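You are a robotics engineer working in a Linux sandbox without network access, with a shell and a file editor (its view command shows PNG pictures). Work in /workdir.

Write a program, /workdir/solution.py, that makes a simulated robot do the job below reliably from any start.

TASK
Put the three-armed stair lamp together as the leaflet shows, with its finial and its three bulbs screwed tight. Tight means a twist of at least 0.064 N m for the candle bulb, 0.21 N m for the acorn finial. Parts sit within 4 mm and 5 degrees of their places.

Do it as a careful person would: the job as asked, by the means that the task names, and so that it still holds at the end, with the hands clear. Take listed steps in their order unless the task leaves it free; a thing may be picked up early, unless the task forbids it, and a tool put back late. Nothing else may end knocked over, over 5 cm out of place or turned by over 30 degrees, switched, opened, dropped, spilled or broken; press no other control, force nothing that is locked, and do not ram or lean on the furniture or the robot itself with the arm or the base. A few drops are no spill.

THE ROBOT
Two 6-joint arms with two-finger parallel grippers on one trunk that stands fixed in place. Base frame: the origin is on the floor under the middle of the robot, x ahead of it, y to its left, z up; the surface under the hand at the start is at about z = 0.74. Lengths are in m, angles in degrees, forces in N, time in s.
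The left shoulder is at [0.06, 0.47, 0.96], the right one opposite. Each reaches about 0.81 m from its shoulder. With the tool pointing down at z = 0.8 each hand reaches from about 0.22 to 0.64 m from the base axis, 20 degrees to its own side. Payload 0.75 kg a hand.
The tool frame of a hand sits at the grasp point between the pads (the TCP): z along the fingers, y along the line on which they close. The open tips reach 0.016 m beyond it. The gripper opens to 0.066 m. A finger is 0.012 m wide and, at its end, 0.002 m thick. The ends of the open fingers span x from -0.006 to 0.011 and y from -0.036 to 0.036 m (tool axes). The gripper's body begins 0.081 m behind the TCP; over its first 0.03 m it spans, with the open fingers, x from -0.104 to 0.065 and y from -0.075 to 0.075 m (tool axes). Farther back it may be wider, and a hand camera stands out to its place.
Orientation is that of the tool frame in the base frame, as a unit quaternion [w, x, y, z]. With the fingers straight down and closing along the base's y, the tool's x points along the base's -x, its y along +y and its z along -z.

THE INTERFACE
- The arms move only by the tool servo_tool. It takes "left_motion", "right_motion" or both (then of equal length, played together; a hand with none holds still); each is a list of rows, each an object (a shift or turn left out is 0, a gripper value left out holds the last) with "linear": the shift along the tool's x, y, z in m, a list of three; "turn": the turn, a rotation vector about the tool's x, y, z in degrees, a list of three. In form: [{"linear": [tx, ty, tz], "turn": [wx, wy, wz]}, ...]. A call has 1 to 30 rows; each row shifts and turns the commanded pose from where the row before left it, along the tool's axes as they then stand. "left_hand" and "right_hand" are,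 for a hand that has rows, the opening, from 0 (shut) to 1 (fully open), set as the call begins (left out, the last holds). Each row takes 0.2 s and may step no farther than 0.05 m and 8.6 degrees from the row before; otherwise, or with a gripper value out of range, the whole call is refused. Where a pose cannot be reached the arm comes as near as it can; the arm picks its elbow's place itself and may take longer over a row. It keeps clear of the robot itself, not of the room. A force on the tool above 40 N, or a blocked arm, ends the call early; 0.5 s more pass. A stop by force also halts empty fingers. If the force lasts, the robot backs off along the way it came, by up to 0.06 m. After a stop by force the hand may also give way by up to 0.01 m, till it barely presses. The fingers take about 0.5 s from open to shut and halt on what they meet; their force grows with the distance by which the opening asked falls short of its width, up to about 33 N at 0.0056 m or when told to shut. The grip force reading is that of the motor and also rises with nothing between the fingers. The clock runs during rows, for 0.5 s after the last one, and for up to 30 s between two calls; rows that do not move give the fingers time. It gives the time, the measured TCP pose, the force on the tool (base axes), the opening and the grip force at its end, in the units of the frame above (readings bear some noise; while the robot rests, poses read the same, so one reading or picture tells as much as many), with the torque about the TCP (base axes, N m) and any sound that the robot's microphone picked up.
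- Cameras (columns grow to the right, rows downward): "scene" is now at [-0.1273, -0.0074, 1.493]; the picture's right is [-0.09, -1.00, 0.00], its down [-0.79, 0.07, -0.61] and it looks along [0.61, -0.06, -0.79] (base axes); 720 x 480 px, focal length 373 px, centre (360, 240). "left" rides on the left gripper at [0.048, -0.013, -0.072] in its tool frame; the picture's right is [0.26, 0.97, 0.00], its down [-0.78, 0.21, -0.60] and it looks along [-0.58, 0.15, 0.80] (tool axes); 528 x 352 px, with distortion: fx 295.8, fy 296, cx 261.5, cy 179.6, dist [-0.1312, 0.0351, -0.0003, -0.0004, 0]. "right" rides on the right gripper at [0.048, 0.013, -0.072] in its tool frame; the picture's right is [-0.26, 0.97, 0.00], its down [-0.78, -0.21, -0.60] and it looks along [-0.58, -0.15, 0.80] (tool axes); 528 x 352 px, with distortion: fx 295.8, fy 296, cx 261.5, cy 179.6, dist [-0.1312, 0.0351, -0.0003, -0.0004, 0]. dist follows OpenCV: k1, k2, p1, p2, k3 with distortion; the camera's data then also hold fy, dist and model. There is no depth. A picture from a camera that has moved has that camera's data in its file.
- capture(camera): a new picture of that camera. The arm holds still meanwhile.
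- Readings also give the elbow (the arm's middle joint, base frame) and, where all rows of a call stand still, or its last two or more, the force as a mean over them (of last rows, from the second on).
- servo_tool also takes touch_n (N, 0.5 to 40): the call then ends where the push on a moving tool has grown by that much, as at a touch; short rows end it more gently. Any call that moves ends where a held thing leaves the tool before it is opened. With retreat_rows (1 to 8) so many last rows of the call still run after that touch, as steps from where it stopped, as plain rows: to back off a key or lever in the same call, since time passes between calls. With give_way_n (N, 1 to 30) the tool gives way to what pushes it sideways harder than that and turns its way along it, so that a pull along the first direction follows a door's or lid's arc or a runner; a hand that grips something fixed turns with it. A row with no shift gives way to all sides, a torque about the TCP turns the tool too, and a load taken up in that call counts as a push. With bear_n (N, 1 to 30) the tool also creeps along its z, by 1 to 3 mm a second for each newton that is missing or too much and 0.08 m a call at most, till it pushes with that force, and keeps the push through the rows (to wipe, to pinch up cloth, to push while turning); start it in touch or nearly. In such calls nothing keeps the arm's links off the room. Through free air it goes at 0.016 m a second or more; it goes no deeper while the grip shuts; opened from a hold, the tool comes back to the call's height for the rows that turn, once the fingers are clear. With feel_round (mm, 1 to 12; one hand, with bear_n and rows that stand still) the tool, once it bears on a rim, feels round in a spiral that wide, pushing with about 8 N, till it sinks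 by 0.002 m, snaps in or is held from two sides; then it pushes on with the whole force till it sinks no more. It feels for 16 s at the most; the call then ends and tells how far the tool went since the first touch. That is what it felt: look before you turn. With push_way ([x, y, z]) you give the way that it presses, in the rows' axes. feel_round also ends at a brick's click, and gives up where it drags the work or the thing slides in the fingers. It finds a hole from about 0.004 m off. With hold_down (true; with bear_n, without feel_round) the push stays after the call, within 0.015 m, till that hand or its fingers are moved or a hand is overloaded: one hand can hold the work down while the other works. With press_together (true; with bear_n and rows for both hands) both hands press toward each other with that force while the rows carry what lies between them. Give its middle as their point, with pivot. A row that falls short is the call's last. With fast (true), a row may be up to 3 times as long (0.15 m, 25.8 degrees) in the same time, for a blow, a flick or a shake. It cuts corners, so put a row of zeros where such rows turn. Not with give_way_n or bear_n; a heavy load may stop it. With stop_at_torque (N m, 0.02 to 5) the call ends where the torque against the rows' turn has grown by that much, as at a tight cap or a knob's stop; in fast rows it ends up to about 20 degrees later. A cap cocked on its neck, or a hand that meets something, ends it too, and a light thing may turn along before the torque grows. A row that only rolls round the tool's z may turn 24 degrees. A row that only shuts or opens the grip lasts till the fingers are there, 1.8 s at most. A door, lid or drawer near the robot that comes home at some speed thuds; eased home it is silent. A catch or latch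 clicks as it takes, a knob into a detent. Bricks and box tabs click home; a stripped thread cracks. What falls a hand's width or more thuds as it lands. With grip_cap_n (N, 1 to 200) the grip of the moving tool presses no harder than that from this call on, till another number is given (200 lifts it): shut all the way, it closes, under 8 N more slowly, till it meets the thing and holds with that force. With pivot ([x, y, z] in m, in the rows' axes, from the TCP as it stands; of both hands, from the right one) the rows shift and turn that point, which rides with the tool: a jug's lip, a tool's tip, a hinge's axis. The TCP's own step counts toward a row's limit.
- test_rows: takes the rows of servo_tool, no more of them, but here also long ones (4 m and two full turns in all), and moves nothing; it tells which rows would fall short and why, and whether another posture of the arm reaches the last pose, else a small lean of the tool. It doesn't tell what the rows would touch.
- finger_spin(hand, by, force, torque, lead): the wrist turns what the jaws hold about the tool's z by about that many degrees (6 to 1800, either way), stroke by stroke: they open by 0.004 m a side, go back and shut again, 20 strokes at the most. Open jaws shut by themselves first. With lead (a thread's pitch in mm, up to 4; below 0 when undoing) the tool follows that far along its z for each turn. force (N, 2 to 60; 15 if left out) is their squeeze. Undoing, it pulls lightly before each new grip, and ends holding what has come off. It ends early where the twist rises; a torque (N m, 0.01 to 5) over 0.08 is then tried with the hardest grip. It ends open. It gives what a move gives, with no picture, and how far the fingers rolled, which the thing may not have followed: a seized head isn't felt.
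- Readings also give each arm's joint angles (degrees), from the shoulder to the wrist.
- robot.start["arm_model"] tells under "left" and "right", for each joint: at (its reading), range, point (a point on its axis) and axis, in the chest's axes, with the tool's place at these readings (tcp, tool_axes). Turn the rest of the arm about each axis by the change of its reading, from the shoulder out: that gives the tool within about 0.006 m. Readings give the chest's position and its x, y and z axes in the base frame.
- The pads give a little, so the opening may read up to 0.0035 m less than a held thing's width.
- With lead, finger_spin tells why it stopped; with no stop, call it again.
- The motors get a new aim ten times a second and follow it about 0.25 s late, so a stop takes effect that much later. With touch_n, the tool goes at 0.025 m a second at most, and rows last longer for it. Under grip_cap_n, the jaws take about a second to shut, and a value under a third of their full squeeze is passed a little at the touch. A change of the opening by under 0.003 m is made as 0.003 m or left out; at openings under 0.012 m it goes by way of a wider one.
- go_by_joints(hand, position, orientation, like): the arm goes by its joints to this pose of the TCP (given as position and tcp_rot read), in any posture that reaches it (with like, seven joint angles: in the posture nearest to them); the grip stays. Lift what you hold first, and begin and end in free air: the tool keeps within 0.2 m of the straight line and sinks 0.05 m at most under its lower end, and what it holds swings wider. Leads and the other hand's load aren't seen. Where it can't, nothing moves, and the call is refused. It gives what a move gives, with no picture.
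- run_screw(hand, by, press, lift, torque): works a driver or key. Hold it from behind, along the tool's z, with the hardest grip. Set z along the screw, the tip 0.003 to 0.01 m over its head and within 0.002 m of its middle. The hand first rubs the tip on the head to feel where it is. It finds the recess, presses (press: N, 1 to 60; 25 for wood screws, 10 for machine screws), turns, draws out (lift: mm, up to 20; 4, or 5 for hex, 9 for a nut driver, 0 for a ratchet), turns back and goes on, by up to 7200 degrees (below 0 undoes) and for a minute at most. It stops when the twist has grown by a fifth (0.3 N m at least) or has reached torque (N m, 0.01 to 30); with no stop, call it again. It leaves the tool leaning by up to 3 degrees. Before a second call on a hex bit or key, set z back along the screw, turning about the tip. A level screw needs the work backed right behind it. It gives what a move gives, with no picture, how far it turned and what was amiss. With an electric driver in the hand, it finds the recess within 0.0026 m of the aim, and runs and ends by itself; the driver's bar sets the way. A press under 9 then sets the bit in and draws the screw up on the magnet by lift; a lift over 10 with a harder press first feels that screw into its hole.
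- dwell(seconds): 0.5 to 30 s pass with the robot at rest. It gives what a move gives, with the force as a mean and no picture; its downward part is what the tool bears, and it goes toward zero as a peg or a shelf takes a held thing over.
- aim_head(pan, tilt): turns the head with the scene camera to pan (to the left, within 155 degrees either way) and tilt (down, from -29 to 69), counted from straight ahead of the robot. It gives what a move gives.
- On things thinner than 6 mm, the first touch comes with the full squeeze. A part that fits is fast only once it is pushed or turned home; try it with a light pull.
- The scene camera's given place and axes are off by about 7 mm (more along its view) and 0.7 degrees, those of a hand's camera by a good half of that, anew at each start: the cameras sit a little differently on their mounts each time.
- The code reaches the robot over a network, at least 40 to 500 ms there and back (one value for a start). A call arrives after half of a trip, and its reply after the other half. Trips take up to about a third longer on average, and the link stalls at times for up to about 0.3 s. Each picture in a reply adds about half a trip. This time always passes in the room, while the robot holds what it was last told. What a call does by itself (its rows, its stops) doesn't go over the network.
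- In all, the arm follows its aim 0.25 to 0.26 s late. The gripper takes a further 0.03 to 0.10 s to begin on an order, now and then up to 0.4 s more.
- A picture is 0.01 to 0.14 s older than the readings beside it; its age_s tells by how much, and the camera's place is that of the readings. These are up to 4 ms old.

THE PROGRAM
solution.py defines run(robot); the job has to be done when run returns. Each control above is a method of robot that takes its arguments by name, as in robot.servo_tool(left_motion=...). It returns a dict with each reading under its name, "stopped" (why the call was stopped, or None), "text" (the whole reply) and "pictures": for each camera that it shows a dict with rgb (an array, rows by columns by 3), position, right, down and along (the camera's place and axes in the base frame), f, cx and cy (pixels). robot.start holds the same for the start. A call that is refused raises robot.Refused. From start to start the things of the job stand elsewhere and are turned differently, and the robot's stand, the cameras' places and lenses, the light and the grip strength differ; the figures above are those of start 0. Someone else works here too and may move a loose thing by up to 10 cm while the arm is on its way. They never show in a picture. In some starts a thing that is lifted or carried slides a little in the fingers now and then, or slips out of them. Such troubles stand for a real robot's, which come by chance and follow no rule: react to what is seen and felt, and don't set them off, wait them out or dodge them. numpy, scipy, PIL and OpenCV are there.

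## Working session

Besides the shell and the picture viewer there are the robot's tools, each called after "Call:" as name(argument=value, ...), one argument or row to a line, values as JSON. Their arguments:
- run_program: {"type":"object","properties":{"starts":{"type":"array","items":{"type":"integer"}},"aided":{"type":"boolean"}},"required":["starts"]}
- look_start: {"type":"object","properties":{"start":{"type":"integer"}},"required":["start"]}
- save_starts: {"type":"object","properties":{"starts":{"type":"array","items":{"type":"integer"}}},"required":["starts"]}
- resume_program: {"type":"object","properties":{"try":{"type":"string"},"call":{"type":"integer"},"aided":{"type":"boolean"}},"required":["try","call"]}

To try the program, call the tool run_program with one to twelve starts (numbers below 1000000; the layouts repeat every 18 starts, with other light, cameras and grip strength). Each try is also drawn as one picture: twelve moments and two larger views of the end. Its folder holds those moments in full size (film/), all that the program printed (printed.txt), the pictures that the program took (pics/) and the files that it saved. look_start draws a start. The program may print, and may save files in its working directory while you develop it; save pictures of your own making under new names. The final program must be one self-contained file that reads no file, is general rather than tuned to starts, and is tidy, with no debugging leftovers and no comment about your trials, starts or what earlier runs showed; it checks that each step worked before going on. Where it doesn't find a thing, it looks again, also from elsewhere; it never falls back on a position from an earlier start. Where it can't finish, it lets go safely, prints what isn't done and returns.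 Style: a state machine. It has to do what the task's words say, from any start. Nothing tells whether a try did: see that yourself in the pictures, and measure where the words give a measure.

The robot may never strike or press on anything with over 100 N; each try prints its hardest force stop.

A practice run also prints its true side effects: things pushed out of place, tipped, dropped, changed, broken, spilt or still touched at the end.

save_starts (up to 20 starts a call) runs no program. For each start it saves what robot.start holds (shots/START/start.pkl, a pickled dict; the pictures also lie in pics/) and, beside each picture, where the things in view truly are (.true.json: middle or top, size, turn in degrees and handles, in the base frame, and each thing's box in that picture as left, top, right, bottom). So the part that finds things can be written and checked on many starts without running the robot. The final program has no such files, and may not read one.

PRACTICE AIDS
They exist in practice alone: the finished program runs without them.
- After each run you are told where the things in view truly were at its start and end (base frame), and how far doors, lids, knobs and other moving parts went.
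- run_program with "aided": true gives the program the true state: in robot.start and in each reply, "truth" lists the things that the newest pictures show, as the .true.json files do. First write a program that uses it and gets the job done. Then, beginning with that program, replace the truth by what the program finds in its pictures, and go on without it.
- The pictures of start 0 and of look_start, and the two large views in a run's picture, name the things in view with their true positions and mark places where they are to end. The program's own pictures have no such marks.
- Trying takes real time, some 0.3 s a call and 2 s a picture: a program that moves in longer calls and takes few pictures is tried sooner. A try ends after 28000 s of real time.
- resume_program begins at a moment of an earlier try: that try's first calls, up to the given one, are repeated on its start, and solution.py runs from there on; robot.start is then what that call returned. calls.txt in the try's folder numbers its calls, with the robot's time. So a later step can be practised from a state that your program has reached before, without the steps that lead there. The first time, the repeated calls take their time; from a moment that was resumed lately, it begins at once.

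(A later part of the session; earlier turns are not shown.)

```bash
cd /workdir && cat src/f_belief.py src/j_plan.py
```

```text
# ---------------------------------------------------------------- what is believed, and how firmly

class Belief:
    """A Kalman filter over the errors of arms, cameras and things. Each owner has six entries in it."""

    SIZE = 6 * 32

    def __init__(self):
        self.owners = []
        self.P = np.zeros((self.SIZE, self.SIZE))

    def enrol(self, owner):
        self.owners.append(owner)
        return slice(6 * len(self.owners) - 6, 6 * len(self.owners))

    def surprise(self, H, values, noise):
        return float(values @ np.linalg.solve(H @ self.P @ H.T + noise, values))

    def update(self, H, values, noise):
        HP = H @ self.P
        gain = np.linalg.solve(HP @ H.T + noise, HP).T
        self.P -= gain @ HP
        self.P = (self.P + self.P.T) / 2
        for owner, step in zip(self.owners, (gain @ values).reshape(-1, 6)):
            owner.correct(step)

    def fade(self, slot, kept):
        self.P[slot] *= kept
        self.P[:, slot] *= kept


class Angles:
    """Errors of an arm's six joints."""

    def __init__(self, belief, degrees):
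        self.belief, self.slot = belief, belief.enrol(self)
        self.value, self.variance = np.zeros(6), np.diag((np.array(degrees) * DEG) ** 2)
        belief.P[self.slot, self.slot] = self.variance

    def correct(self, step):
        self.value = self.value + step

    def fade(self, kept):
        self.value = self.value * kept
        self.belief.fade(self.slot, kept)
        self.belief.P[self.slot, self.slot] += (1 - kept ** 2) * self.variance


class Body:
    """Something with an uncertain pose on a parent: a hand, another body, or None for the room."""

    def __init__(self, belief, local, parent=None):
        self.belief, self.slot = belief, belief.enrol(self)
        self.local, self.parent = local, parent

    @property
    def T(self):
        return self.local if self.parent is None else self.parent.T @ self.local

    def jacobian(self):
        """Its small step in the base frame, per entry of the belief."""
        J = np.zeros((6, Belief.SIZE)) if self.parent is None else self.parent.jacobian()
        J[:, self.slot] += adjoint(self.T)
        return J

    def against(self, other):
        """Its small step in its own frame as seen from another, per entry of the belief."""
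        return adjoint(inv(self.T)) @ (self.jacobian() - (0 if other is None else other.jacobian()))

    def correct(self, step):
        self.local = self.local @ twist(step)

    def covariance(self, degrees, millimetres, frame):
        """The covariance, in its own frame, of turns and shifts of these sizes along a frame's axes."""
        root = adjoint(inv(self.T) @ frame) * np.r_[np.ones(3) * degrees * DEG, np.ones(3) * millimetres * MM]
        return root @ root.T

    def loosen(self, degrees, millimetres, frame):
        self.belief.P[self.slot, self.slot] += self.covariance(degrees, millimetres, frame)

    def put(self, local, parent=None):
        """Sets the pose anew, as certain and unrelated to all else."""
        self.local, self.parent = local, parent
        self.belief.fade(self.slot, 0)

    def pass_to(self, parent):
        """Changes the parent; the pose and what is known about it stay."""
        J, P, T = self.against(parent), self.belief.P, self.T
        P[self.slot] = J @ P
        P[:, self.slot] = P @ J.T
        self.local, self.parent = T if parent is None else inv(parent.T) @ T, parent

    def pull(self, goal, degrees, millimetres, frame, other=None):
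        """Takes in that it lies at the goal pose, this closely along a frame's axes, as seen from another."""
        error = np.r_[np.ones(3) * degrees * DEG, np.ones(3) * millimetres * MM]
        H = adjoint(inv(frame) @ self.T) @ self.against(other)
        self.belief.update(H, untwist(inv(frame) @ goal @ inv(self.T) @ frame), np.diag(error ** 2))


class Thing(Body):
    """A part of the lamp, a holder or the leaflet."""

    def __init__(self, belief, kind):
        super().__init__(belief, np.eye(4))
        self.kind, self.shape = kind, kind.shape
        self.known = self.checked = self.done = False
        self.misses = self.troubles = self.turns = 0
        self.seat = self.grip = None

    @property
    def place(self):
        return Place(self.local, self.parent, self.seat.depth if self.seat else 0.0, gate=0.0)

    @property
    def in_lamp(self):
        return self.known and self.seat is not None and self.seat.in_lamp

    @property
    def is_loose(self):
        return self.kind.is_part and self.kind.name != 'foot' and not self.in_lamp

    @property
    def may_lie_otherwise(self):
        """Whether it is a small part on the table, whose ends and rests look alike from some sides."""
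        return self.seat is None and self.kind.name in ('finial', 'column', 'bulb')

    @property
    def doubtful(self):
        """Whether it needs a close look: a part that has had none, or a thing that pictures keep missing."""
        return (self.kind.is_part and not self.checked) or (self.misses >= 3 and not self.in_lamp)

    @property
    def spins_idly(self):
        """Whether a screwed part has been given far more turns than its thread has."""
        return (self.turns - 2.5) * self.kind.lead * MM > 1.5 * self.kind.thread

    @property
    def held_firmly(self):
        """Whether it is a lamp arm held by the flats of its block, where it can sink but not turn."""
        return self.grip is not None and self.grip[0] < -60 * MM

    def take_seat(self, off=np.eye(4)):
        """Takes it that the thing stands in its seat, or just this far off it."""
        self.put(self.seat.local @ off, self.seat.parent)
        self.loosen(0.5, 0.5, self.T)

    def plays(self):
        """Covariances of ever larger moves that it may have made unnoticed."""
        if self.held_firmly:
            return [self.covariance(0, size * UP, self.T) for size in (0.5, 2, 5)]
        if self.grip is not None:
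            frame = pose(self.parent.T[:3, :3], apply(self.T, self.grip))
            return [self.covariance(size * np.array([0.4, 1, 0.4]), size * np.array([0.4, 0.1, 0.4]), frame)
                    for size in (2, 6, 15)]
        if self.kind.name in ('foot', 'arm holder', 'bulb holder'):
            return [self.covariance(1.5 * size * UP, size * (1 - UP), self.level_frame) for size in (1, 4)]
        if self.done:
            return [self.covariance(0.5, 0.5, self.level_frame)]
        return [self.covariance(degrees, millimetres, self.level_frame)
                for degrees, millimetres in ((1, 1), (np.array([3, 3, 6]), 4))]

    @property
    def middle(self):
        return apply(self.T, self.shape.centre)

    @property
    def level_frame(self):
        return shift(*self.middle)


# ---------------------------------------------------------------- choosing grasps and places

STANDOFF = 50 * MM
BLOCK_CORNER = np.array([-96, 7.8, -50.7]) * MM
CORNER_FIRST = np.array([-9, -9, 0]) * DEG
HALF_IN = 12 * MM


class Place:
    """Where a thing is, or is to be: a pose on a parent, which it enters from above by depth.

    The fit is close over the last stretch, named gate; peg is the point of the thing that must find the way in.
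    """

    def __init__(self, local, parent=None, depth=0.0, gate=None, peg=(0, 0, 0), cost=0.0):
        self.local, self.parent, self.depth, self.peg, self.cost = local, parent, depth, np.array(peg, float), cost
        self.gate = depth if gate is None else gate
        self.mouth = self.peg + self.gate * UP
        self.clear_height = max(depth, 15 * MM) + 25 * MM

    @property
    def T(self):
        return self.local if self.parent is None else self.parent.T @ self.local

    @property
    def in_lamp(self):
        return self.parent is not None and self.parent.kind.is_part

    @property
    def snug(self):
        """Whether it is a pocket of the hub, which a block has to enter corner first."""
        return self.peg.any() and self.depth > HALF_IN

    @property
    def tipped(self):
        """The pose, in the place's frame, in which a block begins to enter."""
        return moved(turned(np.eye(4), CORNER_FIRST, self.peg), (self.depth - 2 * MM) * UP)

    def error(self, thing):
        """How far the peg of a thing is from where it should be."""
        return apply(inv(self.T) @ thing.T, self.peg) - self.peg


def holder_places(holder):
    if holder.kind.name == 'bulb holder':
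        return [Place(T @ shift(z=6.5 * MM), holder, 13.5 * MM) for T in BULB_HOLES]
    return [Place(T @ shift(0, 90.5 * MM, 75 * MM) @ rz(np.pi / 2) @ ry(2.8 * DEG), holder, 6 * MM, peg=BLOCK_CORNER)
            for T in ARM_POCKETS]


def lamp_places(name, parent):
    """The places in the lamp for a kind of part, on the foot or on an arm."""
    if name == 'arm':
        return [Place(T @ shift(ARM_SPAN * MM, 0, SOCKET_TOP * MM), parent, 20.8 * MM, peg=BLOCK_CORNER) for T in SLOTS]
    if name == 'bulb':
        return [Place(shift(z=-14 * MM), parent, 14 * MM)]
    if name == 'shade':
        return [Place(shift(z=-29 * MM), parent, 89 * MM, 7.7 * MM)]
    height = HUB_TOP + {'cover': 0, 'column': 28, 'finial': 88}[name]
    return [Place(shift(z=height * MM), parent, (ROD_TOP - height) * MM)]


def free_places(world, thing):
    """The places for a thing, in the lamp and in its holder, that no other has taken."""
    name = thing.kind.name
    places = [place for holder in world.all(name + ' holder') if holder.known for place in holder_places(holder)]
    if name in ('bulb', 'shade'):
        places += [place for arm in world.all('arm') if arm.in_lamp for place in lamp_places(name, arm)]
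    elif name in ('arm', 'cover', 'column', 'finial'):
        places += [place for foot in world.all('foot') if foot.known for place in lamp_places(name, foot)]
    others = [other for other in world.all(name) if other.known and other is not thing]
    return [place for place in places if all(gap(place.T, other.T)[0] > 25 * MM for other in others)]


def find_seat(world, thing):
    """Notes the place, if any, in which a thing is seen to stand, and lets it ride with that."""
    thing.seat = None
    for place in free_places(world, thing):
        off, peg = inv(place.T) @ thing.T, place.error(thing)
        if norm(peg[:2]) < 12 * MM and -8 * MM < peg[2] < place.depth + 8 * MM and lean(off) < 25 * DEG:
            if thing.kind.is_round or abs(heading(off[:3, 0])) < 20 * DEG:
                thing.seat = place
    thing.pass_to(thing.seat.parent if thing.seat else None)


def strain(q):
    """How awkward postures are for fine work: stretched out, with a straight wrist, or twisted."""
    stretched, straight = np.maximum(55 * DEG - q[..., 2], 0), np.maximum(28 * DEG - np.abs(q[..., 4]), 0)
    cost = (stretched / (14 * DEG)) ** 2 + (straight / (8 * DEG)) ** 2 + 4 * (q[..., 4] < 0)
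    cost += (q[..., 3] / (90 * DEG)) ** 2 + 0.3 * (q[..., 5] / np.pi) ** 2
    return np.where(within_limits(q) & (np.abs(q[..., 4]) > 12 * DEG), cost, np.inf)


def upright_frame(thing, T):
    """The pose of a round thing spun so that its y axis is level; that of another thing as it is."""
    if not thing.kind.is_round or abs(T[2, 2]) > 0.9:
        return T
    return T @ rz(np.arctan2(-T[2, 1], -T[2, 0]))


def on_block(grasps):
    """Whether these poses of the tool, in the frame of a lamp arm, hold it by its block."""
    return grasps[..., 0, 3] < -60 * MM


def backed(grasps, distance):
    """Grasps drawn back from the thing: along the fingers, or from a block toward its top."""
    drawn = grasps.copy()
    drawn[..., :3, 3] += distance * np.where(on_block(grasps)[..., None], UP, -grasps[..., :3, 2])
    return drawn


def blindness(hand, tools, point):
    """For each pose of the tool, a cost that grows as a point nears the border of the hand's pictures."""
    seen = apply(inv(tools @ hand.camera.local), point[None])[:, 0]
    outward = (np.abs(seen[:, :2]) / np.maximum(seen[:, 2:], 1 * MM) / (0.95, 0.62)).max(1)
    return 6 * np.clip((outward - 0.55) / 0.4, 0, 1.5) ** 2


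class Access:
    """The cost, for one hand, of each grasp of a thing at a place, with the posture that it takes.

    The grasps are the tool's poses in the thing's frame: those of its kind, or others with the row of the kind's
    grasp from which they stem.
    """

    def __init__(self, world, hand, thing, place, obstacles, grasps=None, row=None):
        kind, held = thing.kind, grasps is not None
        grasps = grasps if held else kind.grasps
        rows = np.full(len(grasps), row) if held else np.arange(len(grasps))
        self.hand, self.place, self.frame = hand, place, upright_frame(thing, place.T)
        self.tools, width, wide = self.frame @ grasps, kind.width[rows], kind.opening[rows]
        last, extra = self.frame, np.where(kind.leeway[rows] < 8 * MM, 1.5, 0)
        if place.gate:
            extra += blindness(hand, shift(z=place.gate + 8 * MM) @ self.tools, apply(place.T, place.mouth))
        if place.peg.any():
            extra += np.where(on_block(grasps), 0, np.inf)
        stages = [(shift(z=place.clear_height) @ self.tools, width)]
        if place.snug:
            stages.append((self.frame @ place.tipped @ grasps, width))
            last = moved(last, (HALF_IN + 3 * MM) * UP)
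        stages[:0] = [(last @ grasps, wide), (last @ backed(grasps, STANDOFF), wide)]
        q = hand.postures(np.stack([poses for poses, _ in stages]))
        cost = np.where(np.abs(q - q[0]).max((0, 3)) < 45 * DEG, strain(q).max(0), np.inf)
        branch, each = np.argmin(cost, 1), np.arange(len(grasps))
        q, self.cost = q[:, each, branch], cost[each, branch]
        self.q = q[0]
        slant = np.arccos(np.clip(-self.tools[:, 2, 2], -1, 1))
        self.cost += np.where(slant < 80 * DEG, (slant / (55 * DEG)) ** 2 + extra, np.inf)
        for stage, (_, openings) in enumerate(stages):
            for opening in np.unique(openings):
                live = np.flatnonzero(np.isfinite(self.cost) & (openings == opening))
                if not len(live):
                    continue
                room = world.clearance(hand, q[stage, live], opening, obstacles, 12 * MM, others=False)
                self.cost[live] += np.where(room > 1 * MM, ((12 * MM - room) / (8 * MM)) ** 2, np.inf)
                if stage == 0 and not held:
                    balls = gripper_balls(opening)
                    room = world.gaps(apply(grasps[live], balls[:, :3]), balls[:, 3], [(thing.shape, np.eye(4))], 5 * MM)
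                    self.cost[live[room < 2 * MM]] = np.inf
        self.cost += world.rng.uniform(0, min(thing.troubles, 3), len(grasps))
        self.best = int(np.argmin(self.cost))
        self.open = np.isfinite(self.cost[self.best])


class Move:
    """One hand's way to take a thing from one place to another."""

    def __init__(self, kind, source, target):
        self.hand, self.source, self.target = source.hand, source, target
        putting = np.repeat(target.cost.reshape(-1, YAWS).min(1), YAWS) if kind.is_round else target.cost
        self.grasp = int(np.argmin(source.cost + putting))
        self.cost = source.cost[self.grasp] + putting[self.grasp]


def easiest(world, thing, place, obstacles):
    """The access of the hand that takes a thing at a place more easily."""
    return min((Access(world, hand, thing, place, obstacles) for hand in world.hands), key=lambda a: a.cost[a.best])


def free_spots(world, radius, obstacles, wishes):
    """For each wished place, a nearby one on the table with room for a thing of this radius and a hand."""
    grid = np.mgrid[0.24:0.68:0.015, -0.62:0.62:0.015].reshape(2, -1).T
    grid = grid[world.on_table(grid) > radius + 20 * MM]
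    column = np.stack([np.c_[grid, np.full(len(grid), TABLE_Z + z)] for z in (0.01, 0.04, 0.08, 0.14)], 1)
    room = world.gaps(column, radius + np.array([0, 0, 0.01, 0.03]), obstacles, 45 * MM)
    spots = []
    for wish in wishes:
        cost = np.linalg.norm(grid - wish, axis=1) - 3 * room + np.where(room < 12 * MM, np.inf, 0)
        if len(cost) and np.isfinite(cost.min()):
            spot = grid[np.argmin(cost)]
            spots += [spot] if all(norm(spot - other) > 0.04 for other in spots) else []
    return spots


def stopovers(world, thing, rests=None):
    """Places where a thing can be put down and taken anew, in one of its stable rests unless others are given."""
    kind, places, obstacles = thing.kind, [], world.obstacles(but=[thing]) + world.reserved
    wishes = [(0.3, 0), (0.45, 0)] + [(x, side * y) for side in (1, -1)
                                      for x, y in ((0.3, 0.2), (0.48, 0.16), (0.32, 0.38), (0.5, 0.4))]
    for spot in free_spots(world, thing.shape.radius, obstacles, wishes):
        for rest in rests or kind.stable_rests():
            lying = lean(rest) > 1 * DEG
            places += [Place(shift(*spot, TABLE_Z) @ rz(yaw) @ rest, cost=2.0 * lying + 6 * norm(spot - (0.38, 0)))
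                       for yaw in ([0] if kind.is_round and not lying else np.arange(8) * np.pi / 4)]
    for place in free_places(world, thing) if kind.name in ('arm', 'bulb') else ():
        rest = [(shape, T) for shape, T in obstacles if shape is not place.parent.shape]
        if not place.in_lamp and world.load_clearance(thing, place.T[None], rest)[0] > 3 * MM:
            place.cost = 8.0 if kind.name == 'arm' else 1.0
            places.append(place)
    return places


def first_move(world, thing, goals):
    """The cost of the cheapest chain of moves that brings a thing to one of the goals, and its first move.

    A thing is not put down where what is still to come would bar the way to it.
    """
    regrasp = 7.0
    obstacles = world.obstacles(but=[thing])

    def accesses(place, to_come=world.to_come * (thing.kind.name != 'foot')):
        return [Access(world, hand, thing, place, obstacles + to_come) for hand in world.hands]

    def cheapest(sources, ends):
        """From the accesses of one place to any of (accesses, cost of the rest)."""
        options = [(Move(thing.kind, source, target), rest) for targets, rest in ends
                   for source, target in zip(sources, targets) if source.open and target.open]
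        return min(((move.cost + rest, move) for move, rest in options), key=lambda o: o[0], default=(np.inf, None))

    here = accesses(thing.place, [])
    if not any(access.open for access in here):
        return np.inf, None
    ends = [(accesses(goal), goal.cost) for goal in goals]
    if thing.kind.name == 'arm' and world.to_come:
        by_block = on_block(thing.kind.grasps)
        ends = [(end, cost + min(2 * regrasp, *(access.cost[by_block].min() for access in end))) for end, cost in ends]
    cost, move = cheapest(here, ends)
    if cost > regrasp + 1 + min(goal.cost for goal in goals):
        stops = [accesses(place) for place in stopovers(world, thing)]
        reach = ends
        for _ in range(2):
            reach = [(stop, regrasp + stop[0].place.cost + cheapest(stop, reach)[0]) for stop in stops]
            reach = ends + sorted((end for end in reach if np.isfinite(end[1])), key=lambda end: end[1])[:40]
            cost, move = cheapest(here, reach)
            if cost < 2 * regrasp + 2:
                break
    return cost, move


def blockers(world, thing):
    """The loose parts that keep the hands from a thing."""
    loose = [other for other in world.known(but=[thing]) if other.is_loose]
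    access = easiest(world, thing, thing.place, world.obstacles(but=[thing, *loose]))
    return [other for other in loose if access.open
            and np.isinf(Access(world, access.hand, thing, thing.place, [(other.shape, other.T)]).cost[access.best])]


# ---------------------------------------------------------------- choosing where the lamp stands

FOOT_RADIUS, LAMP_RADIUS = 70 * MM, 136 * MM


class Site:
    """The best spot for the foot: one from which the blocks and all screwed parts are in easy reach.

    The more reluctance, the more it takes to have the foot moved; a former choice is kept unless it is much worse.
    """

    def __init__(self, world, reluctance, former=None):
        foot = world.all('foot')[0]
        here, upright = foot.T[:2, 3], rz(heading(foot.T[:3, 0]))
        grid = np.mgrid[0.32:0.56:0.01, -0.24:0.245:0.01].reshape(2, -1).T
        grid = grid[(world.on_table(grid) > FOOT_RADIUS + 10 * MM) & (np.linalg.norm(grid - here, axis=1) > 15 * MM)]
        spots = np.vstack([here, grid])
        way = np.linalg.norm(spots - here, axis=1)
        cost = 8 * way + reluctance * (way > 0)

        def postures_at(hand, tools):
            return hand.postures(np.array([shift(*spot, TABLE_Z) for spot in spots])[:, None] @ tools)

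        sockets = [apply(upright @ T, (ARM_SPAN * MM, 0, 0.18)) for T in SLOTS]
        above = np.array([moved(TOOL_DOWN, point) for point in sockets + [0.235 * UP]])
        elbows = np.nan_to_num([postures_at(hand, above)[..., 0, 2] for hand in world.hands]).max(0)
        cost += np.where(elbows > 30 * DEG, (np.maximum(55 * DEG - elbows, 0) / (14 * DEG)) ** 2, 99).sum(1)
        arms = np.mean([arm.middle for arm in world.all('arm')], 0)
        hand = min(world.hands, key=lambda hand: norm(arms - shoulder(hand.side)))
        grasps = world.kinds['arm'].grasps[on_block(world.kinds['arm'].grasps)][[3, 5]]
        for place in lamp_places('arm', None):
            stages = [postures_at(hand, upright @ place.local @ T @ grasps) for T in (shift(z=0.065), place.tipped)]
            cost += np.minimum(strain(np.array(stages)).max(0).min(2), 20).mean(1)
        for hand in world.hands:
            farthest = np.max([np.linalg.norm(spots + s[:2] - shoulder(hand.side)[:2], axis=1) for s in sockets], 0)
            cost += 25 * np.clip(farthest - 0.64, 0, 0.12)
        track = here + np.linspace(0, 1, 12)[:, None, None] * (spots - here)
        blocking = {}
        for thing in world.known(but=[foot]):
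            outline = apply(thing.T, thing.shape.skin[:150])[:, :2]
            apart = np.linalg.norm(track[..., None, :] - outline, axis=3).min(2)
            passing = (apart[1:].min(0) < np.minimum(FOOT_RADIUS + 12 * MM, apart[0] - 1 * MM)) & (way > 0)
            if thing.kind.is_part:
                blocking[thing] = passing | (apart[-1] < LAMP_RADIUS + (35 if thing.kind.name == 'shade' else 15) * MM)
                cost += 2.5 * blocking[thing]
            else:
                room = apart[-1] - (LAMP_RADIUS if thing.kind.name == 'leaflet' else FOOT_RADIUS + 10 * MM)
                cost += 99 * (passing | (room < 0)) + 30 * np.maximum(0.09 - room, 0)
        if former:
            cost -= 3 * (np.linalg.norm(spots - former.place.T[:2, 3], axis=1) < 5 * MM)
        best = np.argmin(cost)
        self.cost, self.reached = cost[best], best == 0
        self.place = Place(shift(*spots[best], TABLE_Z) @ upright)
        self.room = [(world.free_room, self.place.T)] + [(foot.shape, shift(*spot, TABLE_Z)) for spot in track[:, best]]
        self.lamp = [(foot.shape, self.place.T)]
        for name in ('arm', 'cover', 'column', 'finial'):
            self.lamp += [(world.kinds[name].shape, self.place.T @ place.local) for place in lamp_places(name, None)]
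        self.lamp += [(world.kinds['bulb'].shape, T @ lamp_places('bulb', None)[0].local) for _, T in self.lamp[1:4]]
        lasting = world.obstacles(but=[foot, *blocking]) + self.lamp
        self.in_the_way = [thing for thing, blocks in blocking.items()
                           if blocks[best] or not easiest(world, thing, thing.place, lasting).open]
```

```bash
cd /workdir && cat src/h_world.py
```

```text
# ---------------------------------------------------------------- the robot among the things

class Head:
    """The scene camera's pose as the robot gives it."""

    def __init__(self, picture):
        self.T = from_picture(picture)

    @staticmethod
    def jacobian():
        return np.zeros((6, Belief.SIZE))


class World:
    """All that is known about the robot and the table, kept up to date from pictures."""

    SEEN = 0.5

    def __init__(self, robot):
        self.robot, self.belief, self.rng = robot, Belief(), np.random.default_rng(0)
        self.kinds, self.open_fingers = catalogue(), Shape(finger_solids())
        self.free_room = Shape([Lathe([(0, 0), (160, 0), (160, 150), (0, 150)], BRASS)], 8 * MM)
        self.hands = [Hand(self.belief, self.call, robot.start, name) for name in ('left', 'right')]
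        self.head = Head(robot.start['pictures']['scene'])
        self.eye = Body(self.belief, np.eye(4), self.head)
        self.eye.loosen(0.6, (5, 5, 9), self.eye.T)
        self.things = [Thing(self.belief, kind) for kind in self.kinds.values() for _ in range(kind.count)]
        self.table_colours, self.table_sides, self.mirages = {}, None, []
        self.reserved, self.to_come = [], []

    def call(self, tool, **arguments):
        try:
            reply = getattr(self.robot, tool)(**arguments)
        except self.robot.Refused as refusal:
            raise Refusal(f'{tool} was refused: {refusal}') from None
        if 'left_position' in reply:
            for hand in self.hands:
                hand.read(reply)
        return reply

    def all(self, name):
        return [thing for thing in self.things if thing.kind.name == name]

    def known(self, but=()):
        return [thing for thing in self.things if thing.known and thing not in but]

    def on_table(self, points):
        """How far each point (x, y) lies inside the table's edge."""
        return -(points @ self.table_sides[:, :2].T + self.table_sides[:, 2]).max(-1)

    # -- looking

    def find_table(self, view):
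        """Takes the table's outline from the green that a view from the head shows."""
        green = cv2.morphologyEx((view.share[..., GREEN] > 0.6).astype(np.uint8), cv2.MORPH_OPEN, np.ones((5, 5)))
        _, patches, sizes, _ = cv2.connectedComponentsWithStats(green)
        pixels = np.argwhere(patches == 1 + np.argmax(sizes[1:, cv2.CC_STAT_AREA]))[:, ::-1]
        outline = cv2.convexHull(pixels.astype(np.int32))[:, 0]
        self.table_sides = ConvexHull(view.on_level(outline, TABLE_Z)[:, :2]).equations

    def table_in(self, view):
        """The pixels of a view that look down on the table, well inside its edge."""
        pixels = np.mgrid[0:view.width:4, 0:view.height:4].T
        inside = self.on_table(view.on_level(pixels, TABLE_Z)[..., :2]) > 15 * MM
        return cv2.resize(inside.astype(np.uint8), (view.width, view.height), interpolation=cv2.INTER_NEAREST) > 0

    def picture(self, hand=None):
        """A new view from a hand's camera, or from the head."""
        name, camera = (hand.name, hand.camera) if hand else ('scene', self.eye)
        picture = self.call('capture', camera=name)['pictures'][name]
        if hand:
            hand.read_picture(picture)
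        else:
            self.head.T = from_picture(picture)
        colour = table_colour(picture['rgb'])
        if colour is not None or name not in self.table_colours:
            self.table_colours[name] = np.array([137.0, 150.0, 124.0]) if colour is None else colour
        view = View(picture, camera.T, self.table_colours[name])
        view.camera = camera
        return view

    def mask_robot(self, view):
        view.robot_depth[:] = 9
        for hand in self.hands:
            if view.camera is not hand.camera:
                for centre, radius in zip(*hand.balls()):
                    view.hide_behind(centre + CUBE * (0.85 * radius + 4 * MM), 1)
                continue
            depths = np.arange(16, -65, -4)
            sections = [[(x, y + hand.opening / MM / 2, z) for x in s[:2] for y in s[2:]]
                        for z, s in zip(depths, map(finger_section, depths))]
            for mirror in (1, -1):
                for piece in zip(sections, sections[1:]):
                    view.hide_behind(apply(hand.T, np.vstack(piece) * (MM, mirror * MM, MM)), 3)

    def find_fingers(self, hand, view):
        """Measures how the camera sits on the hand, from the open fingers in its picture."""
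        relation = hand.fingers.against(hand.camera)
        spread = relation @ self.belief.P @ relation.T
        fit = best_fit(view, self.open_fingers, hand.T, spread, [], False, self.rng)
        if fit is None or fit.support < 0.4:
            return False
        self.belief.update(fit.rows @ relation, fit.values, fit.noise())
        view.T = hand.camera.T
        return True

    def in_front_of(self, view, thing, T):
        """The known things that may hide parts of a thing at pose T."""
        eye, middle = view.T[:3, 3], apply(T, thing.shape.centre)
        way, found = unit(middle - eye), []
        for other in self.known(but=[thing]):
            to = other.middle - eye
            if norm(to - way * np.clip(to @ way, 0, norm(middle - eye))) < other.shape.radius + thing.shape.radius:
                found.append((other.shape, other.T))
        return found

    def measure(self, view, thing, thorough):
        """Fits a thing near where it is believed to be, and learns from that.

        Gives True if it is there, False if it is not, and None if this view cannot tell.
        """
        relation, others = thing.against(view.camera), self.in_front_of(view, thing, thing.T)
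        spread, fit, play, merit = relation @ self.belief.P @ relation.T, None, None, -1
        for k, wider in enumerate(thing.plays()[:3 if thorough else 1]):
            tried = best_fit(view, thing.shape, thing.T, spread + wider, others, thing.kind.is_round, self.rng)
            if tried is None:
                return None
            if tried.support * min(1, tried.edges / max((fit or tried).edges, 1) + 0.2) - 0.025 * k > merit:
                fit, play, merit = tried, wider, tried.support - 0.025 * k
        note_fit(self, view, thing, fit)
        if fit.support < self.SEEN or fit.edges < 20:
            return False if fit.support < 0.35 and fit.edges >= 30 else None
        if self.belief.surprise(fit.rows @ relation, fit.values, fit.noise()) > 25:
            if fit.support < 0.6:
                return None
            self.belief.P[thing.slot, thing.slot] += play + np.outer(fit.step, fit.step)
        self.learn(view, thing, fit)
        return True

    def learn(self, view, thing, fit):
        self.belief.update(fit.rows @ thing.against(view.camera), fit.values, fit.noise())
        view.T = view.camera.T
        if thing.kind.name == 'foot' and not any(arm.in_lamp or arm.grip is not None for arm in self.all('arm')):
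            turn, margin = pocket_turn(view, thing.T)
            if abs(turn) > 5 * DEG and margin > 0.03:
                say('pockets turned', turn / DEG, margin)
                thing.local = thing.local @ rz(turn)
                thing.loosen(3 * UP, 0, thing.T)

    def look(self, hand=None, first=()):
        """Takes a picture and measures all that it shows; gives the view, with the outcome for each thing."""
        view = self.picture(hand)
        self.mask_robot(view)
        sizes = {}
        for thing in self.known():
            middle = apply(inv(view.T), thing.middle)
            size = view.focal[0] * thing.shape.radius / norm(middle)
            outside = np.abs(view.project(middle) - view.middle) - view.middle
            if middle[2] > 0 and outside.max() < size and (hand is None or norm(middle) < 0.45 or thing in first):
                sizes[thing] = size
        view.outcome = {}
        for thing in sorted(sizes, key=lambda t: (t.kind.name == 'leaflet', t.parent is not None, t in first, -sizes[t])):
            view.outcome[thing] = seen = self.measure(view, thing, thing in first)
            if seen is not None:
                thing.misses = 0 if seen else thing.misses + 1
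        return view

    # -- keeping clear

    @staticmethod
    def gaps(centres, radii, obstacles, limit):
        """For each set of balls, its least distance from the obstacles (shape, pose), up to limit."""
        least = np.full(len(centres), limit)
        for shape, T in obstacles:
            offset = centres - apply(T, shape.centre)
            near = np.einsum('kni,kni->kn', offset, offset) < (shape.radius + radii + limit) ** 2
            sets, balls = np.nonzero(near)
            if len(sets):
                np.minimum.at(least, sets, shape.distance(apply(inv(T), centres[sets, balls])) - radii[balls])
        return least

    def obstacles(self, but=()):
        return [(thing.shape, thing.T) for thing in self.known(but)]

    def clearance(self, hand, q, opening, obstacles, limit=30 * MM, others=True, floor=TABLE_Z):
        """For each posture, how far the hand and arm stay from the table, the obstacles and the rest of the robot."""
        frames, gripper = hand.frames(q), gripper_balls(opening)
        limb = limb_balls(frames)
        centres = np.concatenate([apply(frames[-1], gripper[:, :3]), limb], 1)
        radii = np.r_[gripper[:, 3], LIMB_RADII]
        padded = radii + np.where(radii > 16 * MM, 4 * MM, 0)
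        lowest = (centres[..., 2] - 2 * padded + radii).min(1)
        least = np.minimum(self.gaps(centres, padded, obstacles, limit), lowest - floor)
        bench = np.maximum(centres[:, :len(gripper), 0] - 0.195, centres[:, :len(gripper), 2] - 0.84)
        least = np.minimum(least, (bench - padded[:len(gripper)]).min(1))
        body = centres[:, :len(BODY_BALLS) - 3, None]
        own = np.linalg.norm(body - limb[:, None], axis=3) - BODY_BALLS[:-3, 3, None] - (LIMB_RADII - 10 * MM)
        least = np.minimum(least, np.where(own.min((1, 2)) < 0, -1, 1))
        if others:
            there, sizes = self.other(hand).balls()
            big, large = radii > 10 * MM, sizes > 10 * MM
            apart = np.linalg.norm(centres[:, big, None] - there[large], axis=3) - radii[big, None] - sizes[large]
            least = np.minimum(least, apart.min((1, 2)) - 40 * MM)
        return least

    def load_clearance(self, thing, poses, obstacles, limit=30 * MM):
        points = apply(poses, thing.shape.skin[:250])
        least = self.gaps(points, np.zeros(points.shape[1]), obstacles, limit)
        return np.minimum(least, points[..., 2].min(1) - TABLE_Z)

    def other(self, hand):
        return self.hands[1 - self.hands.index(hand)]

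    # -- travelling

    @property
    def safe_level(self):
        """The height to keep above: while the place of a part is in doubt, it may stand anywhere."""
        return TABLE_Z + 65 * MM * any(thing.kind.is_part and not thing.checked for thing in self.things)

    def room_at(self, hand, q):
        """How far the hand and its load stay from all else; a load also keeps in from the table's edge."""
        obstacles = self.obstacles(but=[hand.load])
        room = self.clearance(hand, q, hand.opening, obstacles, floor=self.safe_level)
        if hand.load:
            poses = hand.frames(q)[-1] @ hand.load.local
            inside = self.on_table(apply(poses, hand.load.shape.centre[None])[:, 0, :2])
            room = np.min([room, self.load_clearance(hand.load, poses, obstacles), 0.3 * inside], 0)
        return room

    def route(self, hand, goal, margin):
        """Postures that lead to the goal by straight moves of the joints, clear of everything and as low as may be."""
        def between(a, b):
            return np.linspace(a, b, 2 + int(np.abs((b - a) * (0.6, 0.6, 0.5, 0.25, 0.25, 0.12)).sum() / (12 * MM)))

        def free(a, b):
            q = between(a, b)
            tips = hand.frames(q)[-1][:, :3, 3]
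            away = np.linalg.norm(tips[:, None] - tips[[0, -1]], axis=2)
            need = np.minimum(margin, (self.room_at(hand, q[[0, -1]]) - 3 * MM + 0.2 * away).min(1))
            return all((self.room_at(hand, q[k::3]) >= need[k::3]).all() for k in range(min(3, len(q))))

        def raised(q, height):
            for inward in (0, 0.3, 0.7):
                T = hand.frames(q)[-1]
                back = unit((shoulder(hand.side) - T[:3, 3]) * (1, 1, 0))
                higher = hand.posture_near(moved(T, height * (UP + inward * back)), q)
                if within_limits(higher):
                    return higher
            return q

        def exits(q):
            """The posture itself and those straight above it that can be reached from it, by height."""
            found, least = {0: q}, min(self.room_at(hand, q[None])[0], margin) - 3 * MM
            for height in (0.03, 0.06, 0.1, 0.15, 0.22):
                room = self.room_at(hand, between(q, raised(q, height)))
                if room.min() >= least and room[-1] > margin / 2:
                    found[height] = raised(q, height)
            return found

        if free(hand.q, goal):
            return [goal]
        ups, downs = exits(hand.q), exits(goal)
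        for up, down in sorted(((up, down) for up in ups for down in downs), key=lambda pair: sum(pair) + max(pair)):
            a, b = ups[up], downs[down]
            over = raised((a + b) / 2, 0.06)
            for stops in [[a, b]] + [[a, over, b]] * bool(self.room_at(hand, over[None])[0] > margin):
                if all(free(p, q) for p, q in zip(stops, stops[1:])):
                    return stops[not up:] + [goal] * bool(down)
        trees = [[[hand.q] * bool(up) + [a] for up, a in ups.items()],
                 [[goal] * bool(down) + [b] for down, b in downs.items()]]
        for _ in range(150):
            base = raised(hand.q + self.rng.uniform() * (goal - hand.q), self.rng.uniform(0.02, 0.25))
            q = np.clip(base + self.rng.normal(0, (12, 8, 8, 12, 12, 30)) * DEG, JOINT_LOW, JOINT_HIGH)
            if self.room_at(hand, q[None])[0] < margin:
                continue
            joined = []
            for tree in trees:
                nearest = sorted(tree, key=lambda branch: norm(branch[-1] - q))[:2]
                joined.append(next((branch + [q] for branch in nearest if free(branch[-1], q)), None))
                tree += [joined[-1]] if joined[-1] else []
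            if all(joined):
                return joined[0][1:] + joined[1][-2::-1]
        return None

    def travel(self, hand, goal):
        """Takes a hand through free air to a posture."""
        stops = self.route(hand, goal, 22 * MM) or self.route(hand, goal, 10 * MM)
        if stops is None:
            raise Trouble(f'no free way for the {hand.name} hand')
        for before, stop in zip([hand.q] + stops, stops):
            legs = int(np.ceil(np.abs((stop - before) * (1, 1, 1, 0.5, 0.7, 0.3)).max() / (40 * DEG)))
            for leg in range(1, legs + 1):
                q = before + (stop - before) * leg / legs
                if leg == legs or abs(q[4]) > 8 * DEG:
                    hand.jump(q)

    def park(self, hand):
        """Takes a hand out of the other's way and out of the head's view."""
        if np.abs(hand.q - PARKED).max() > 8 * DEG:
            self.travel(hand, PARKED)

    def viewpoints(self, hand, point, but=()):
        """Postures from which a hand's camera has a point in view between its fingers, as (cost, hand, posture)."""
        yaw, pitch, distance = np.meshgrid(np.arange(0, 360, 22.5) * DEG, np.array([-15, 0, 15, 30, 45]) * DEG,
                                           (0.19, 0.24, 0.3))
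        tools, distance = tool_facing(yaw.ravel(), pitch.ravel()), distance.ravel()
        cameras = tools @ hand.camera.local
        sight = cameras[:, :3, :3] @ unit((0.03 * hand.side, -0.17, 1))
        eyes = point - distance[:, None] * sight
        tools[:, :3, 3] = eyes - cameras[:, :3, 3]
        q = hand.postures(tools)[:, 0]
        cost = 0.3 * strain(q) + 25 * distance + (np.arccos(-sight[:, 2]) / (15 * DEG) - 2.2) ** 2 + 0.2 * np.abs(q - hand.q).sum(1)
        live = np.flatnonzero(np.isfinite(cost))
        room = self.clearance(hand, q[live], FULL_OPENING, self.obstacles(), others=False, floor=self.safe_level)
        live = live[room > 25 * MM]
        for shape, T in self.obstacles(but):
            into = inv(T)
            cost[live] += 5 * shape.blocks(np.tile(apply(into, point), (len(live), 1)), apply(into, eyes[live]), 0.01)
        return [(cost[k], hand, q[k]) for k in live]

    def go_and_see(self, point, but=(), vary=0):
        """Takes the camera that is best placed for it to a view of a point; gives its hand, or None."""
        views = [view for hand in self.hands for view in self.viewpoints(hand, point, but)]
        views.sort(key=lambda view: view[0] + self.rng.uniform(0, 2 * min(vary, 3)))
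        for _, hand, q in views[:4]:
            self.park(self.other(hand))
            if self.route(hand, q, 22 * MM):
                self.travel(hand, q)
                if hand.opening < FULL_OPENING - 4 * MM:
                    hand.set_opening(FULL_OPENING)
                return hand
        return None
```

```bash
cd /workdir && ls runs | tail -12 && python3 dev/brief.py 024_start79 | cut -c1-220 | tail -40
```

```text
022_start68
022_start69
023_start68
024_start72
024_start73
024_start74
024_start75
024_start76
024_start77
024_start78
024_start79
024_start80

== 024_start79 416
60 site [390. 220.] cost 25.21 False ['arm', 'cover']
60 cover 10 r p38 y45 c0.6 ->None(375,-275) c0.75 relT  lean 1/0
90 site [390. 220.] cost 19.7 False ['arm']
90 arm 9 l p-25 y0 c0.25 ->arm holder(589,407) c0.73 relT [0.76 1.83 1.03] lean 1/1
123 site [390. 220.] cost 17.2 False []
123 foot 3 l p-30 y105 c0.46 relT  lean 0/0
145 site [388.96 222.23] cost 12.03 True []
145 arm 8 l p25 y180 c0.23 ->foot(413,328) c1.39 relT [1.05 0.08 9.35] lean 2/2
178 arm 8 l p10 y180 c0.41 push [1.36 -0.29 0.02]
196 arm 7 l p25 y180 c0.47 ->foot(285,189) c1.62 relT [0.29 0.87 10.54] lean 1/3
231 arm 7 l p10 y180 c0.42 push [2.02 -0.13 0.82]
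246 arm 9 l p-35 y0 c1.21 ->foot(469,148) c1.57 relT [0.58 -0.19 6.73] lean 1/3
284 arm 9 l p-30 y0 c0.82 push [0.2 0.41 5.8 ] !!294 the arm does not go home in its pocket
300 arm 9 l p-35 y0 c1.2 push [0.6 0.24 6.39] !!310 the arm does not go home in its pocket
316 arm 9 l p-30 y0 c1.2 push [1.66 -1.31 5.05] !!328 the arm does not go home in its pocket
334 arm 9 l p-35 y0 c1.15 push [0.54 0.14 6.3 ] !!345 the arm does not go home in its pocket
351 arm 9 l p-30 y0 c1.16 push [-0.1 0.45 5.73] !!361 the arm does not go home in its pocket
367 arm 9 l p-30 y0 c1.31 push [0.14 0.54 5.6 ] !!377 the arm does not go home in its pocket
383 arm 9 l p-30 y0 c2.55 push [-0.46 0.51 5.72] !!393 the arm does not go home in its pocket
399 arm 9 l p-30 y0 c2.06 push [0.05 0.6 5.55] !!409 the arm does not go home in its pocket
```

```bash
cd /workdir && python3 dev/lg.py 024_start79 246 312 | cut -c1-200 | grep -v "^ *fit" | head -90; cat dev/lg.py | head -40
```

```text
246 STATE choose_job
246 STATE take
246 take arm 9 left pitch -35.0 yaw 0.0 cost 1.21 [  8.68  57.69  55.15   1.02 101.86   6.6 ]
257 settled [-0.15  0.23  0.37 -0.04  0.   -0.05]
258 grip 15.4 15.6
260 in hand [-0.   -0.23  0.   -0.46  0.02  0.52] sag [ 0.11  1.47  1.32  0.06 -0.73 -0.14]
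260 STATE set_down
260 put arm on foot [468.98 148.14 857.29] cost 1.57 [ 41.3   50.88  57.44  -4.46 106.05  -2.9 ]
263   seen [ 2.29  2.82 49.32] virtual [ 1.73 -0.09 49.57] tilt [ 0.07 -0.46  0.22] F [ 2.1  -0.66 -0.6 ] e 0.3
266   seen [ 2.21 -1.59 36.02] virtual [ 1.27 -1.53 35.74] tilt [-9.13 -8.83  0.35] F [-2.93 -0.8  -1.7 ] e 0.6
271   hover [ 2.99 -3.15 24.75] virtual [ 2.99 -3.15 24.74] tilt [-9.13 -9.69  0.08] F [0.78 0.04 0.3 ] e 0.1
272   pressed [ 3.42 -2.8  18.41] virtual [ 3.   -3.01 17.3 ] tilt [-9.14 -9.8   0.14] F [1.3  0.65 3.3 ] e 0.9
273   borne [ 0.02 -0.37 16.41] virtual [-3.06  5.8  15.1 ] tilt [-9.29 -8.96  0.1 ] F [ 7.89 -2.52  1.4 ] e 1.6
274   borne [ 0.32 -0.51 15.36] virtual [-3.84  7.68 12.93] tilt [-9.25 -9.11  0.09] F [ 4.89 -1.48  3.2 ] e 1.2
275   borne [-0.78  0.38 10.52] virtual [-1.17 -0.73  5.46] tilt [-0.28  0.5   0.02] F [-5.4   1.28  6.1 ] e 1.2
276   pressed [-0.5   0.42 10.66] virtual [-0.    0.01  9.01] tilt [-0.55  0.73 -0.42] F [-5.98 -0.88  1.6 ] e 0.8
277   wiggled [-0.62  0.23 10.58] virtual [ 0. -0.  8.] tilt [-0.14  0.36  0.25] F [1.17 0.8  1.5 ] e 0.5
278   seen [ 0.16 -0.07 10.74] virtual [ 0.24 -0.52  8.11] tilt [-0.16  0.26  0.13] F [1.17 0.8  1.5 ] e 0.5
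278 STATE let_go
283 released True [ 0.58 -0.19  6.73] 0.87 [([0.432, 0.161, 0.831], -43.0, 3, [0.795, 0.867])]
284 STATE choose_job
284 STATE fasten
284 take arm 9 left pitch -30.0 yaw 0.0 cost 0.82 [41.25 46.27 64.29 -4.23 98.55 -2.79]
290 settled [ 0.01  0.23 -0.19 -0.08  0.84  0.29]
293 pushed [0.2  0.41 5.8 ] [-2.   0.7 20.4] [([0.432, 0.161, 0.831], -43.0, 3, [0.795, 0.867])]
294 TROUBLE the arm does not go home in its pocket
294 STATE recover
297 STATE choose_job
297 STATE inspect
300 STATE choose_job
300 STATE fasten
300 take arm 9 left pitch -35.0 yaw 0.0 cost 1.2 [ 41.4   50.76  57.71  -4.47 105.69  -2.89]
306 settled [ 0.23 -0.09  0.13  0.35  0.45  0.17]
309 pushed [0.6  0.24 6.39] [ 0.4 -1.2 22.8] [([0.432, 0.161, 0.824], -43.0, 2, [0.789, 0.858])]
310 TROUBLE the arm does not go home in its pocket
310 STATE recover
# lg.py RUN [from [to]] [-f] [-c]: prints notes ; -f fits too ; -c calls too
import sys,pickle,glob,numpy as np
np.set_printoptions(precision=2,suppress=True,linewidth=220)
a=[x for x in sys.argv[1:] if not x.startswith('-')]
d=glob.glob(f'/workdir/runs/*{a[0]}')[-1]; L=pickle.load(open(d+'/log.pkl','rb'))
lo=int(a[1]) if len(a)>1 else 0; hi=int(a[2]) if len(a)>2 else 10**6
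out=[]
S=np.array([np.pi/180]*3+[1e-3]*3)
for n in L['notes']:
    if not lo<=n[1]<=hi: continue
    if n[0]=='say': out.append((n[1],1,f'{n[1]} {n[2]}'))
    elif n[0]=='fit' and '-f' in sys.argv: out.append((n[1],1,f'{n[1]}   fit {n[3]}#{n[2]} s{n[4]:.2f} n{n[5]} {np.round(n[6]/S,1)} sig {np.round(n[7]/S,1)}'))
if '-c' in sys.argv:
    for i,(name,kw,r) in enumerate(L['calls']):
        if not lo<=i+1<=hi: continue
        if isinstance(r,str): s='REFUSED '+r
        elif name=='capture': s=kw['camera']
        else:
            h=kw.get('hand') or ('left' if 'left_motion' in kw else 'right')
            rows=kw.get(h+'_motion',[])
            s=f"{h} rows{len(rows)} {({k:v for k,v in kw.items() if 'motion' not in k and k not in('hand','position','orientation','like')})} t{r['time']:.0f} p{np.array(r[h+'_position'])*1e3} F{np.array(r[h+'_contact_force'])} M{np.array(r[h+'_moment'])} w{r[h+'_grip_width']*1e3:.1f} g{r[h+'_finger_force']:.0f} {r['stopped'] or ''}"
            if name not in('servo_tool','go_by_joints','dwell','aim_head') or 'sound' in r['text'] or '-t' in sys.argv: s+=' | '+r['text'].split('\n')[0][:400]
        out.append((i+1,0,f'{i+1} > {name} {s}'))
for o in sorted(out,key=lambda o:o[:2]): print(o[2])
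```

```bash
cd /workdir && for s in 72 73 74 75 76 77 78 80; do python3 dev/brief.py 024_start$s | grep push | cut -c1-140; done
```

```text
181 arm 9 l p10 y180 c0.49 push [-0.22 -0.74 1.48]
235 arm 7 l p10 y180 c0.35 push [1.69 -1.31 2.13]
316 arm 8 r p10 y180 c0.41 push [1.07 1.01 -4.02] !!332 the arm does not go home in its pocket
338 arm 8 r p10 y180 c0.55 push [1.29 0.83 -2.97]
178 arm 8 r p10 y180 c0.35 push [1.04 3.84 1.82]
240 arm 7 l p10 y180 c0.51 push [0. -0.29 1.54]
295 arm 9 l p15 y180 c1.11 push [2.86 -4.71 1.3 ]
227 arm 8 l p10 y180 c0.37 push [2.59 -2.17 1.95]
281 arm 9 l p10 y180 c0.45 push [0.92 -0.59 0.96]
392 arm 7 l p10 y180 c0.57 push [0.06 -0.17 1.27]
152 arm 8 l p10 y180 c0.37 push [1.8 -1.17 1.26]
207 arm 9 l p10 y180 c0.45 push [1.33 -0.48 1.25]
328 arm 7 r p20 y180 c0.74 push [1.26 3.3 1.43]
208 arm 7 l p10 y180 c0.36 push [1.73 -2.69 1.17]
261 arm 9 l p10 y180 c0.48 push [0.65 -0.4 1.06]
313 arm 8 l p10 y180 c0.54 push [1.89 -0.39 1.12]
216 arm 7 l p10 y180 c0.36 push [1.99 -1.81 1.52]
267 arm 8 l p10 y180 c0.46 push [2.09 -0.58 1.32]
610 arm 9 l p10 y180 c1.59 push [2.46 -3.23 1.36]
216 arm 8 l p10 y180 c0.36 push [0.8 -2.92 1.06]
276 arm 9 l p10 y180 c0.46 push [0.49 -0.97 1.14]
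361 arm 7 l p10 y180 c0.56 push [2.29 -2.53 1.16]
144 arm 8 l p10 y180 c0.47 push [0.76 -0.28 2.05]
194 arm 7 l p10 y180 c0.56 push [0.49 -0.35 2.31]
294 arm 9 l p15 y180 c0.64 push [3.03 -3.66 1.72]
```

```bash
cd /workdir && python3 dev/lg.py 024_start72 285 352 | cut -c1-200 | head -50; python3 dev/brief.py 024_start74 | cut -c1-220 | tail -14
```

```text
289   hover [ 2.14 -3.82 22.75] virtual [ 2.15 -3.83 22.74] tilt [-5.98 -7.58  0.15] F [ 2.74  4.4  -1.4 ] e 0.6
290   pressed [ 2.81 -3.06 20.55] virtual [ 3.02 -3.01 17.3 ] tilt [-5.61 -7.88  0.17] F [1.27 1.33 6.  ] e 1.7
291   borne [ 0.29 -2.52 21.19] virtual [-8.67  4.08 17.29] tilt [-7.51 -7.07 -0.  ] F [ 0.3  -5.56 -1.1 ] e 1.7
292   borne [ 0.33  0.5  20.32] virtual [-11.34   3.8   18.13] tilt [-6.65 -7.44  0.13] F [ 8.51  5.45 -0.9 ] e 2.1
293   borne [-8.35  7.91 22.26] virtual [-0.96 -2.23  8.94] tilt [0.66 0.25 0.84] F [-5.39 -1.43  6.8 ] e 2.4
296   seen [-7.74  4.14 35.24] virtual [-7.39  4.37 35.05] tilt [-0.14  0.23  1.41] F [-0.2  -0.53 -2.4 ] e 0.7
299   seen [ 3.49 -3.43 33.72] virtual [ 3.75 -3.32 33.6 ] tilt [-9.22 -9.05 -0.21] F [-2.7 -2.3 -0.7] e 0.6
303   hover [ 2.5  -3.68 23.02] virtual [ 2.5  -3.69 23.02] tilt [-9.   -9.41 -0.68] F [ 0.7  -0.34 -0.9 ] e 0.4
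304   pressed [ 2.56 -3.69 20.01] virtual [ 3.01 -3.01 17.3 ] tilt [-9.11 -9.32 -0.67] F [-2.15 -2.06  3.7 ] e 0.8
305   borne [ 1.33 -2.89 19.79] virtual [-8.75  4.26 16.73] tilt [-9.22 -8.81 -0.21] F [-0.24 -8.54  2.19] e 2.2
306   borne [ 1.32 -2.33 19.78] virtual [-10.39   3.52  16.66] tilt [-8.88 -8.82  0.35] F [ 4.04 -2.91  2.6 ] e 2.4
307   borne [ 1.01  0.11 10.59] virtual [-0.15 -4.81  8.53] tilt [ 0.16 -0.2  -0.34] F [-1.21  1.98 -1.7 ] e 1.1
308   pressed [ 0.99  0.16 10.45] virtual [ 0.   -0.    9.01] tilt [-0.47  0.02 -0.22] F [-1.25 -1.87 -0.5 ] e 0.3
309   wiggled [ 1.03  0.27 10.27] virtual [ 0. -0.  8.] tilt [ 0.2  -0.11 -0.06] F [ 2.86  2.92 -0.2 ] e 0.5
310   seen [ 0.94 -0.   10.4 ] virtual [0.09 0.04 7.79] tilt [ 0.18 -0.04 -0.24] F [ 2.86  2.92 -0.2 ] e 0.5
310 STATE let_go
315 released True [ 1.66 -0.61  9.5 ] 2.1 [([0.298, 0.009, 0.823], -114.0, 2, [0.789, 0.858])]
316 STATE choose_job
316 STATE fasten
316 take arm 8 right pitch 10.0 yaw 180.0 cost 0.41 [63.68 46.97 56.7   0.48 66.35 -6.43]
328 settled [ 0.07 -0.19 -0.09  0.44  0.04  1.37]
331 pushed [ 1.07  1.01 -4.02] [-1.  -0.4  6.1] [([0.298, 0.009, 0.823], -114.0, 2, [0.789, 0.858])]
332 TROUBLE the arm does not go home in its pocket
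332 STATE recover
335 STATE choose_job
335 STATE inspect
338 STATE choose_job
338 STATE fasten
338 take arm 8 right pitch 10.0 yaw 180.0 cost 0.55 [63.65 47.02 56.69  0.43 66.45 -6.56]
344 settled [ 0.03 -0.04 -0.21  0.7  -0.02 -0.15]
347 pushed [ 1.29  0.83 -2.97] [-1.7 -2.1  8.1] [([0.298, 0.009, 0.823], -114.0, 2, [0.789, 0.858])]
350 STATE choose_job
350 STATE inspect
122 site [340. 90.] cost 9.53 False ['arm']
122 arm 9 l p5 y180 c0.15 ->arm holder(516,372) c0.68 relT [0.5 -1.08 1.63] lean 3/5
158 site [340. 90.] cost 7.03 False []
158 foot 3 l p30 y300 c0.34 relT  lean 0/0
189 site [338.46 88.42] cost 1.87 True []
189 arm 8 l p25 y180 c0.52 ->foot(241,137) c1.66 relF [0.04 0.85 11.45] lean 1/2
227 arm 8 l p10 y180 c0.37 push [2.59 -2.17 1.95]
245 arm 9 l p25 y180 c0.91 ->foot(429,148) c1.47 relT [0.14 -1.72 9.94] lean 2/2
281 arm 9 l p10 y180 c0.45 push [0.92 -0.59 0.96]
296 arm 7 l p-60 y270 c0.07 ->None(528,547) c0.1 relT  lean 56/57
324 arm 7 l p20 y180 c4.41 ->foot(347,-22) c3.77 relF [-1.32 0.15 9.95] lean 0/2
392 arm 7 l p10 y180 c0.57 push [0.06 -0.17 1.27]
407 cover 10 l p-15 y0 c0.07 ->foot(341,86) c0.55 relT [-8.52 0.32 64.74] lean 7/? !!449 the cover does not sit in its place
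450 cover 10 l p22 y330 c0.21 !!454 the cover is not where it was [survey 461] [survey 471] !!530 the cover is nowhere to be seen
```

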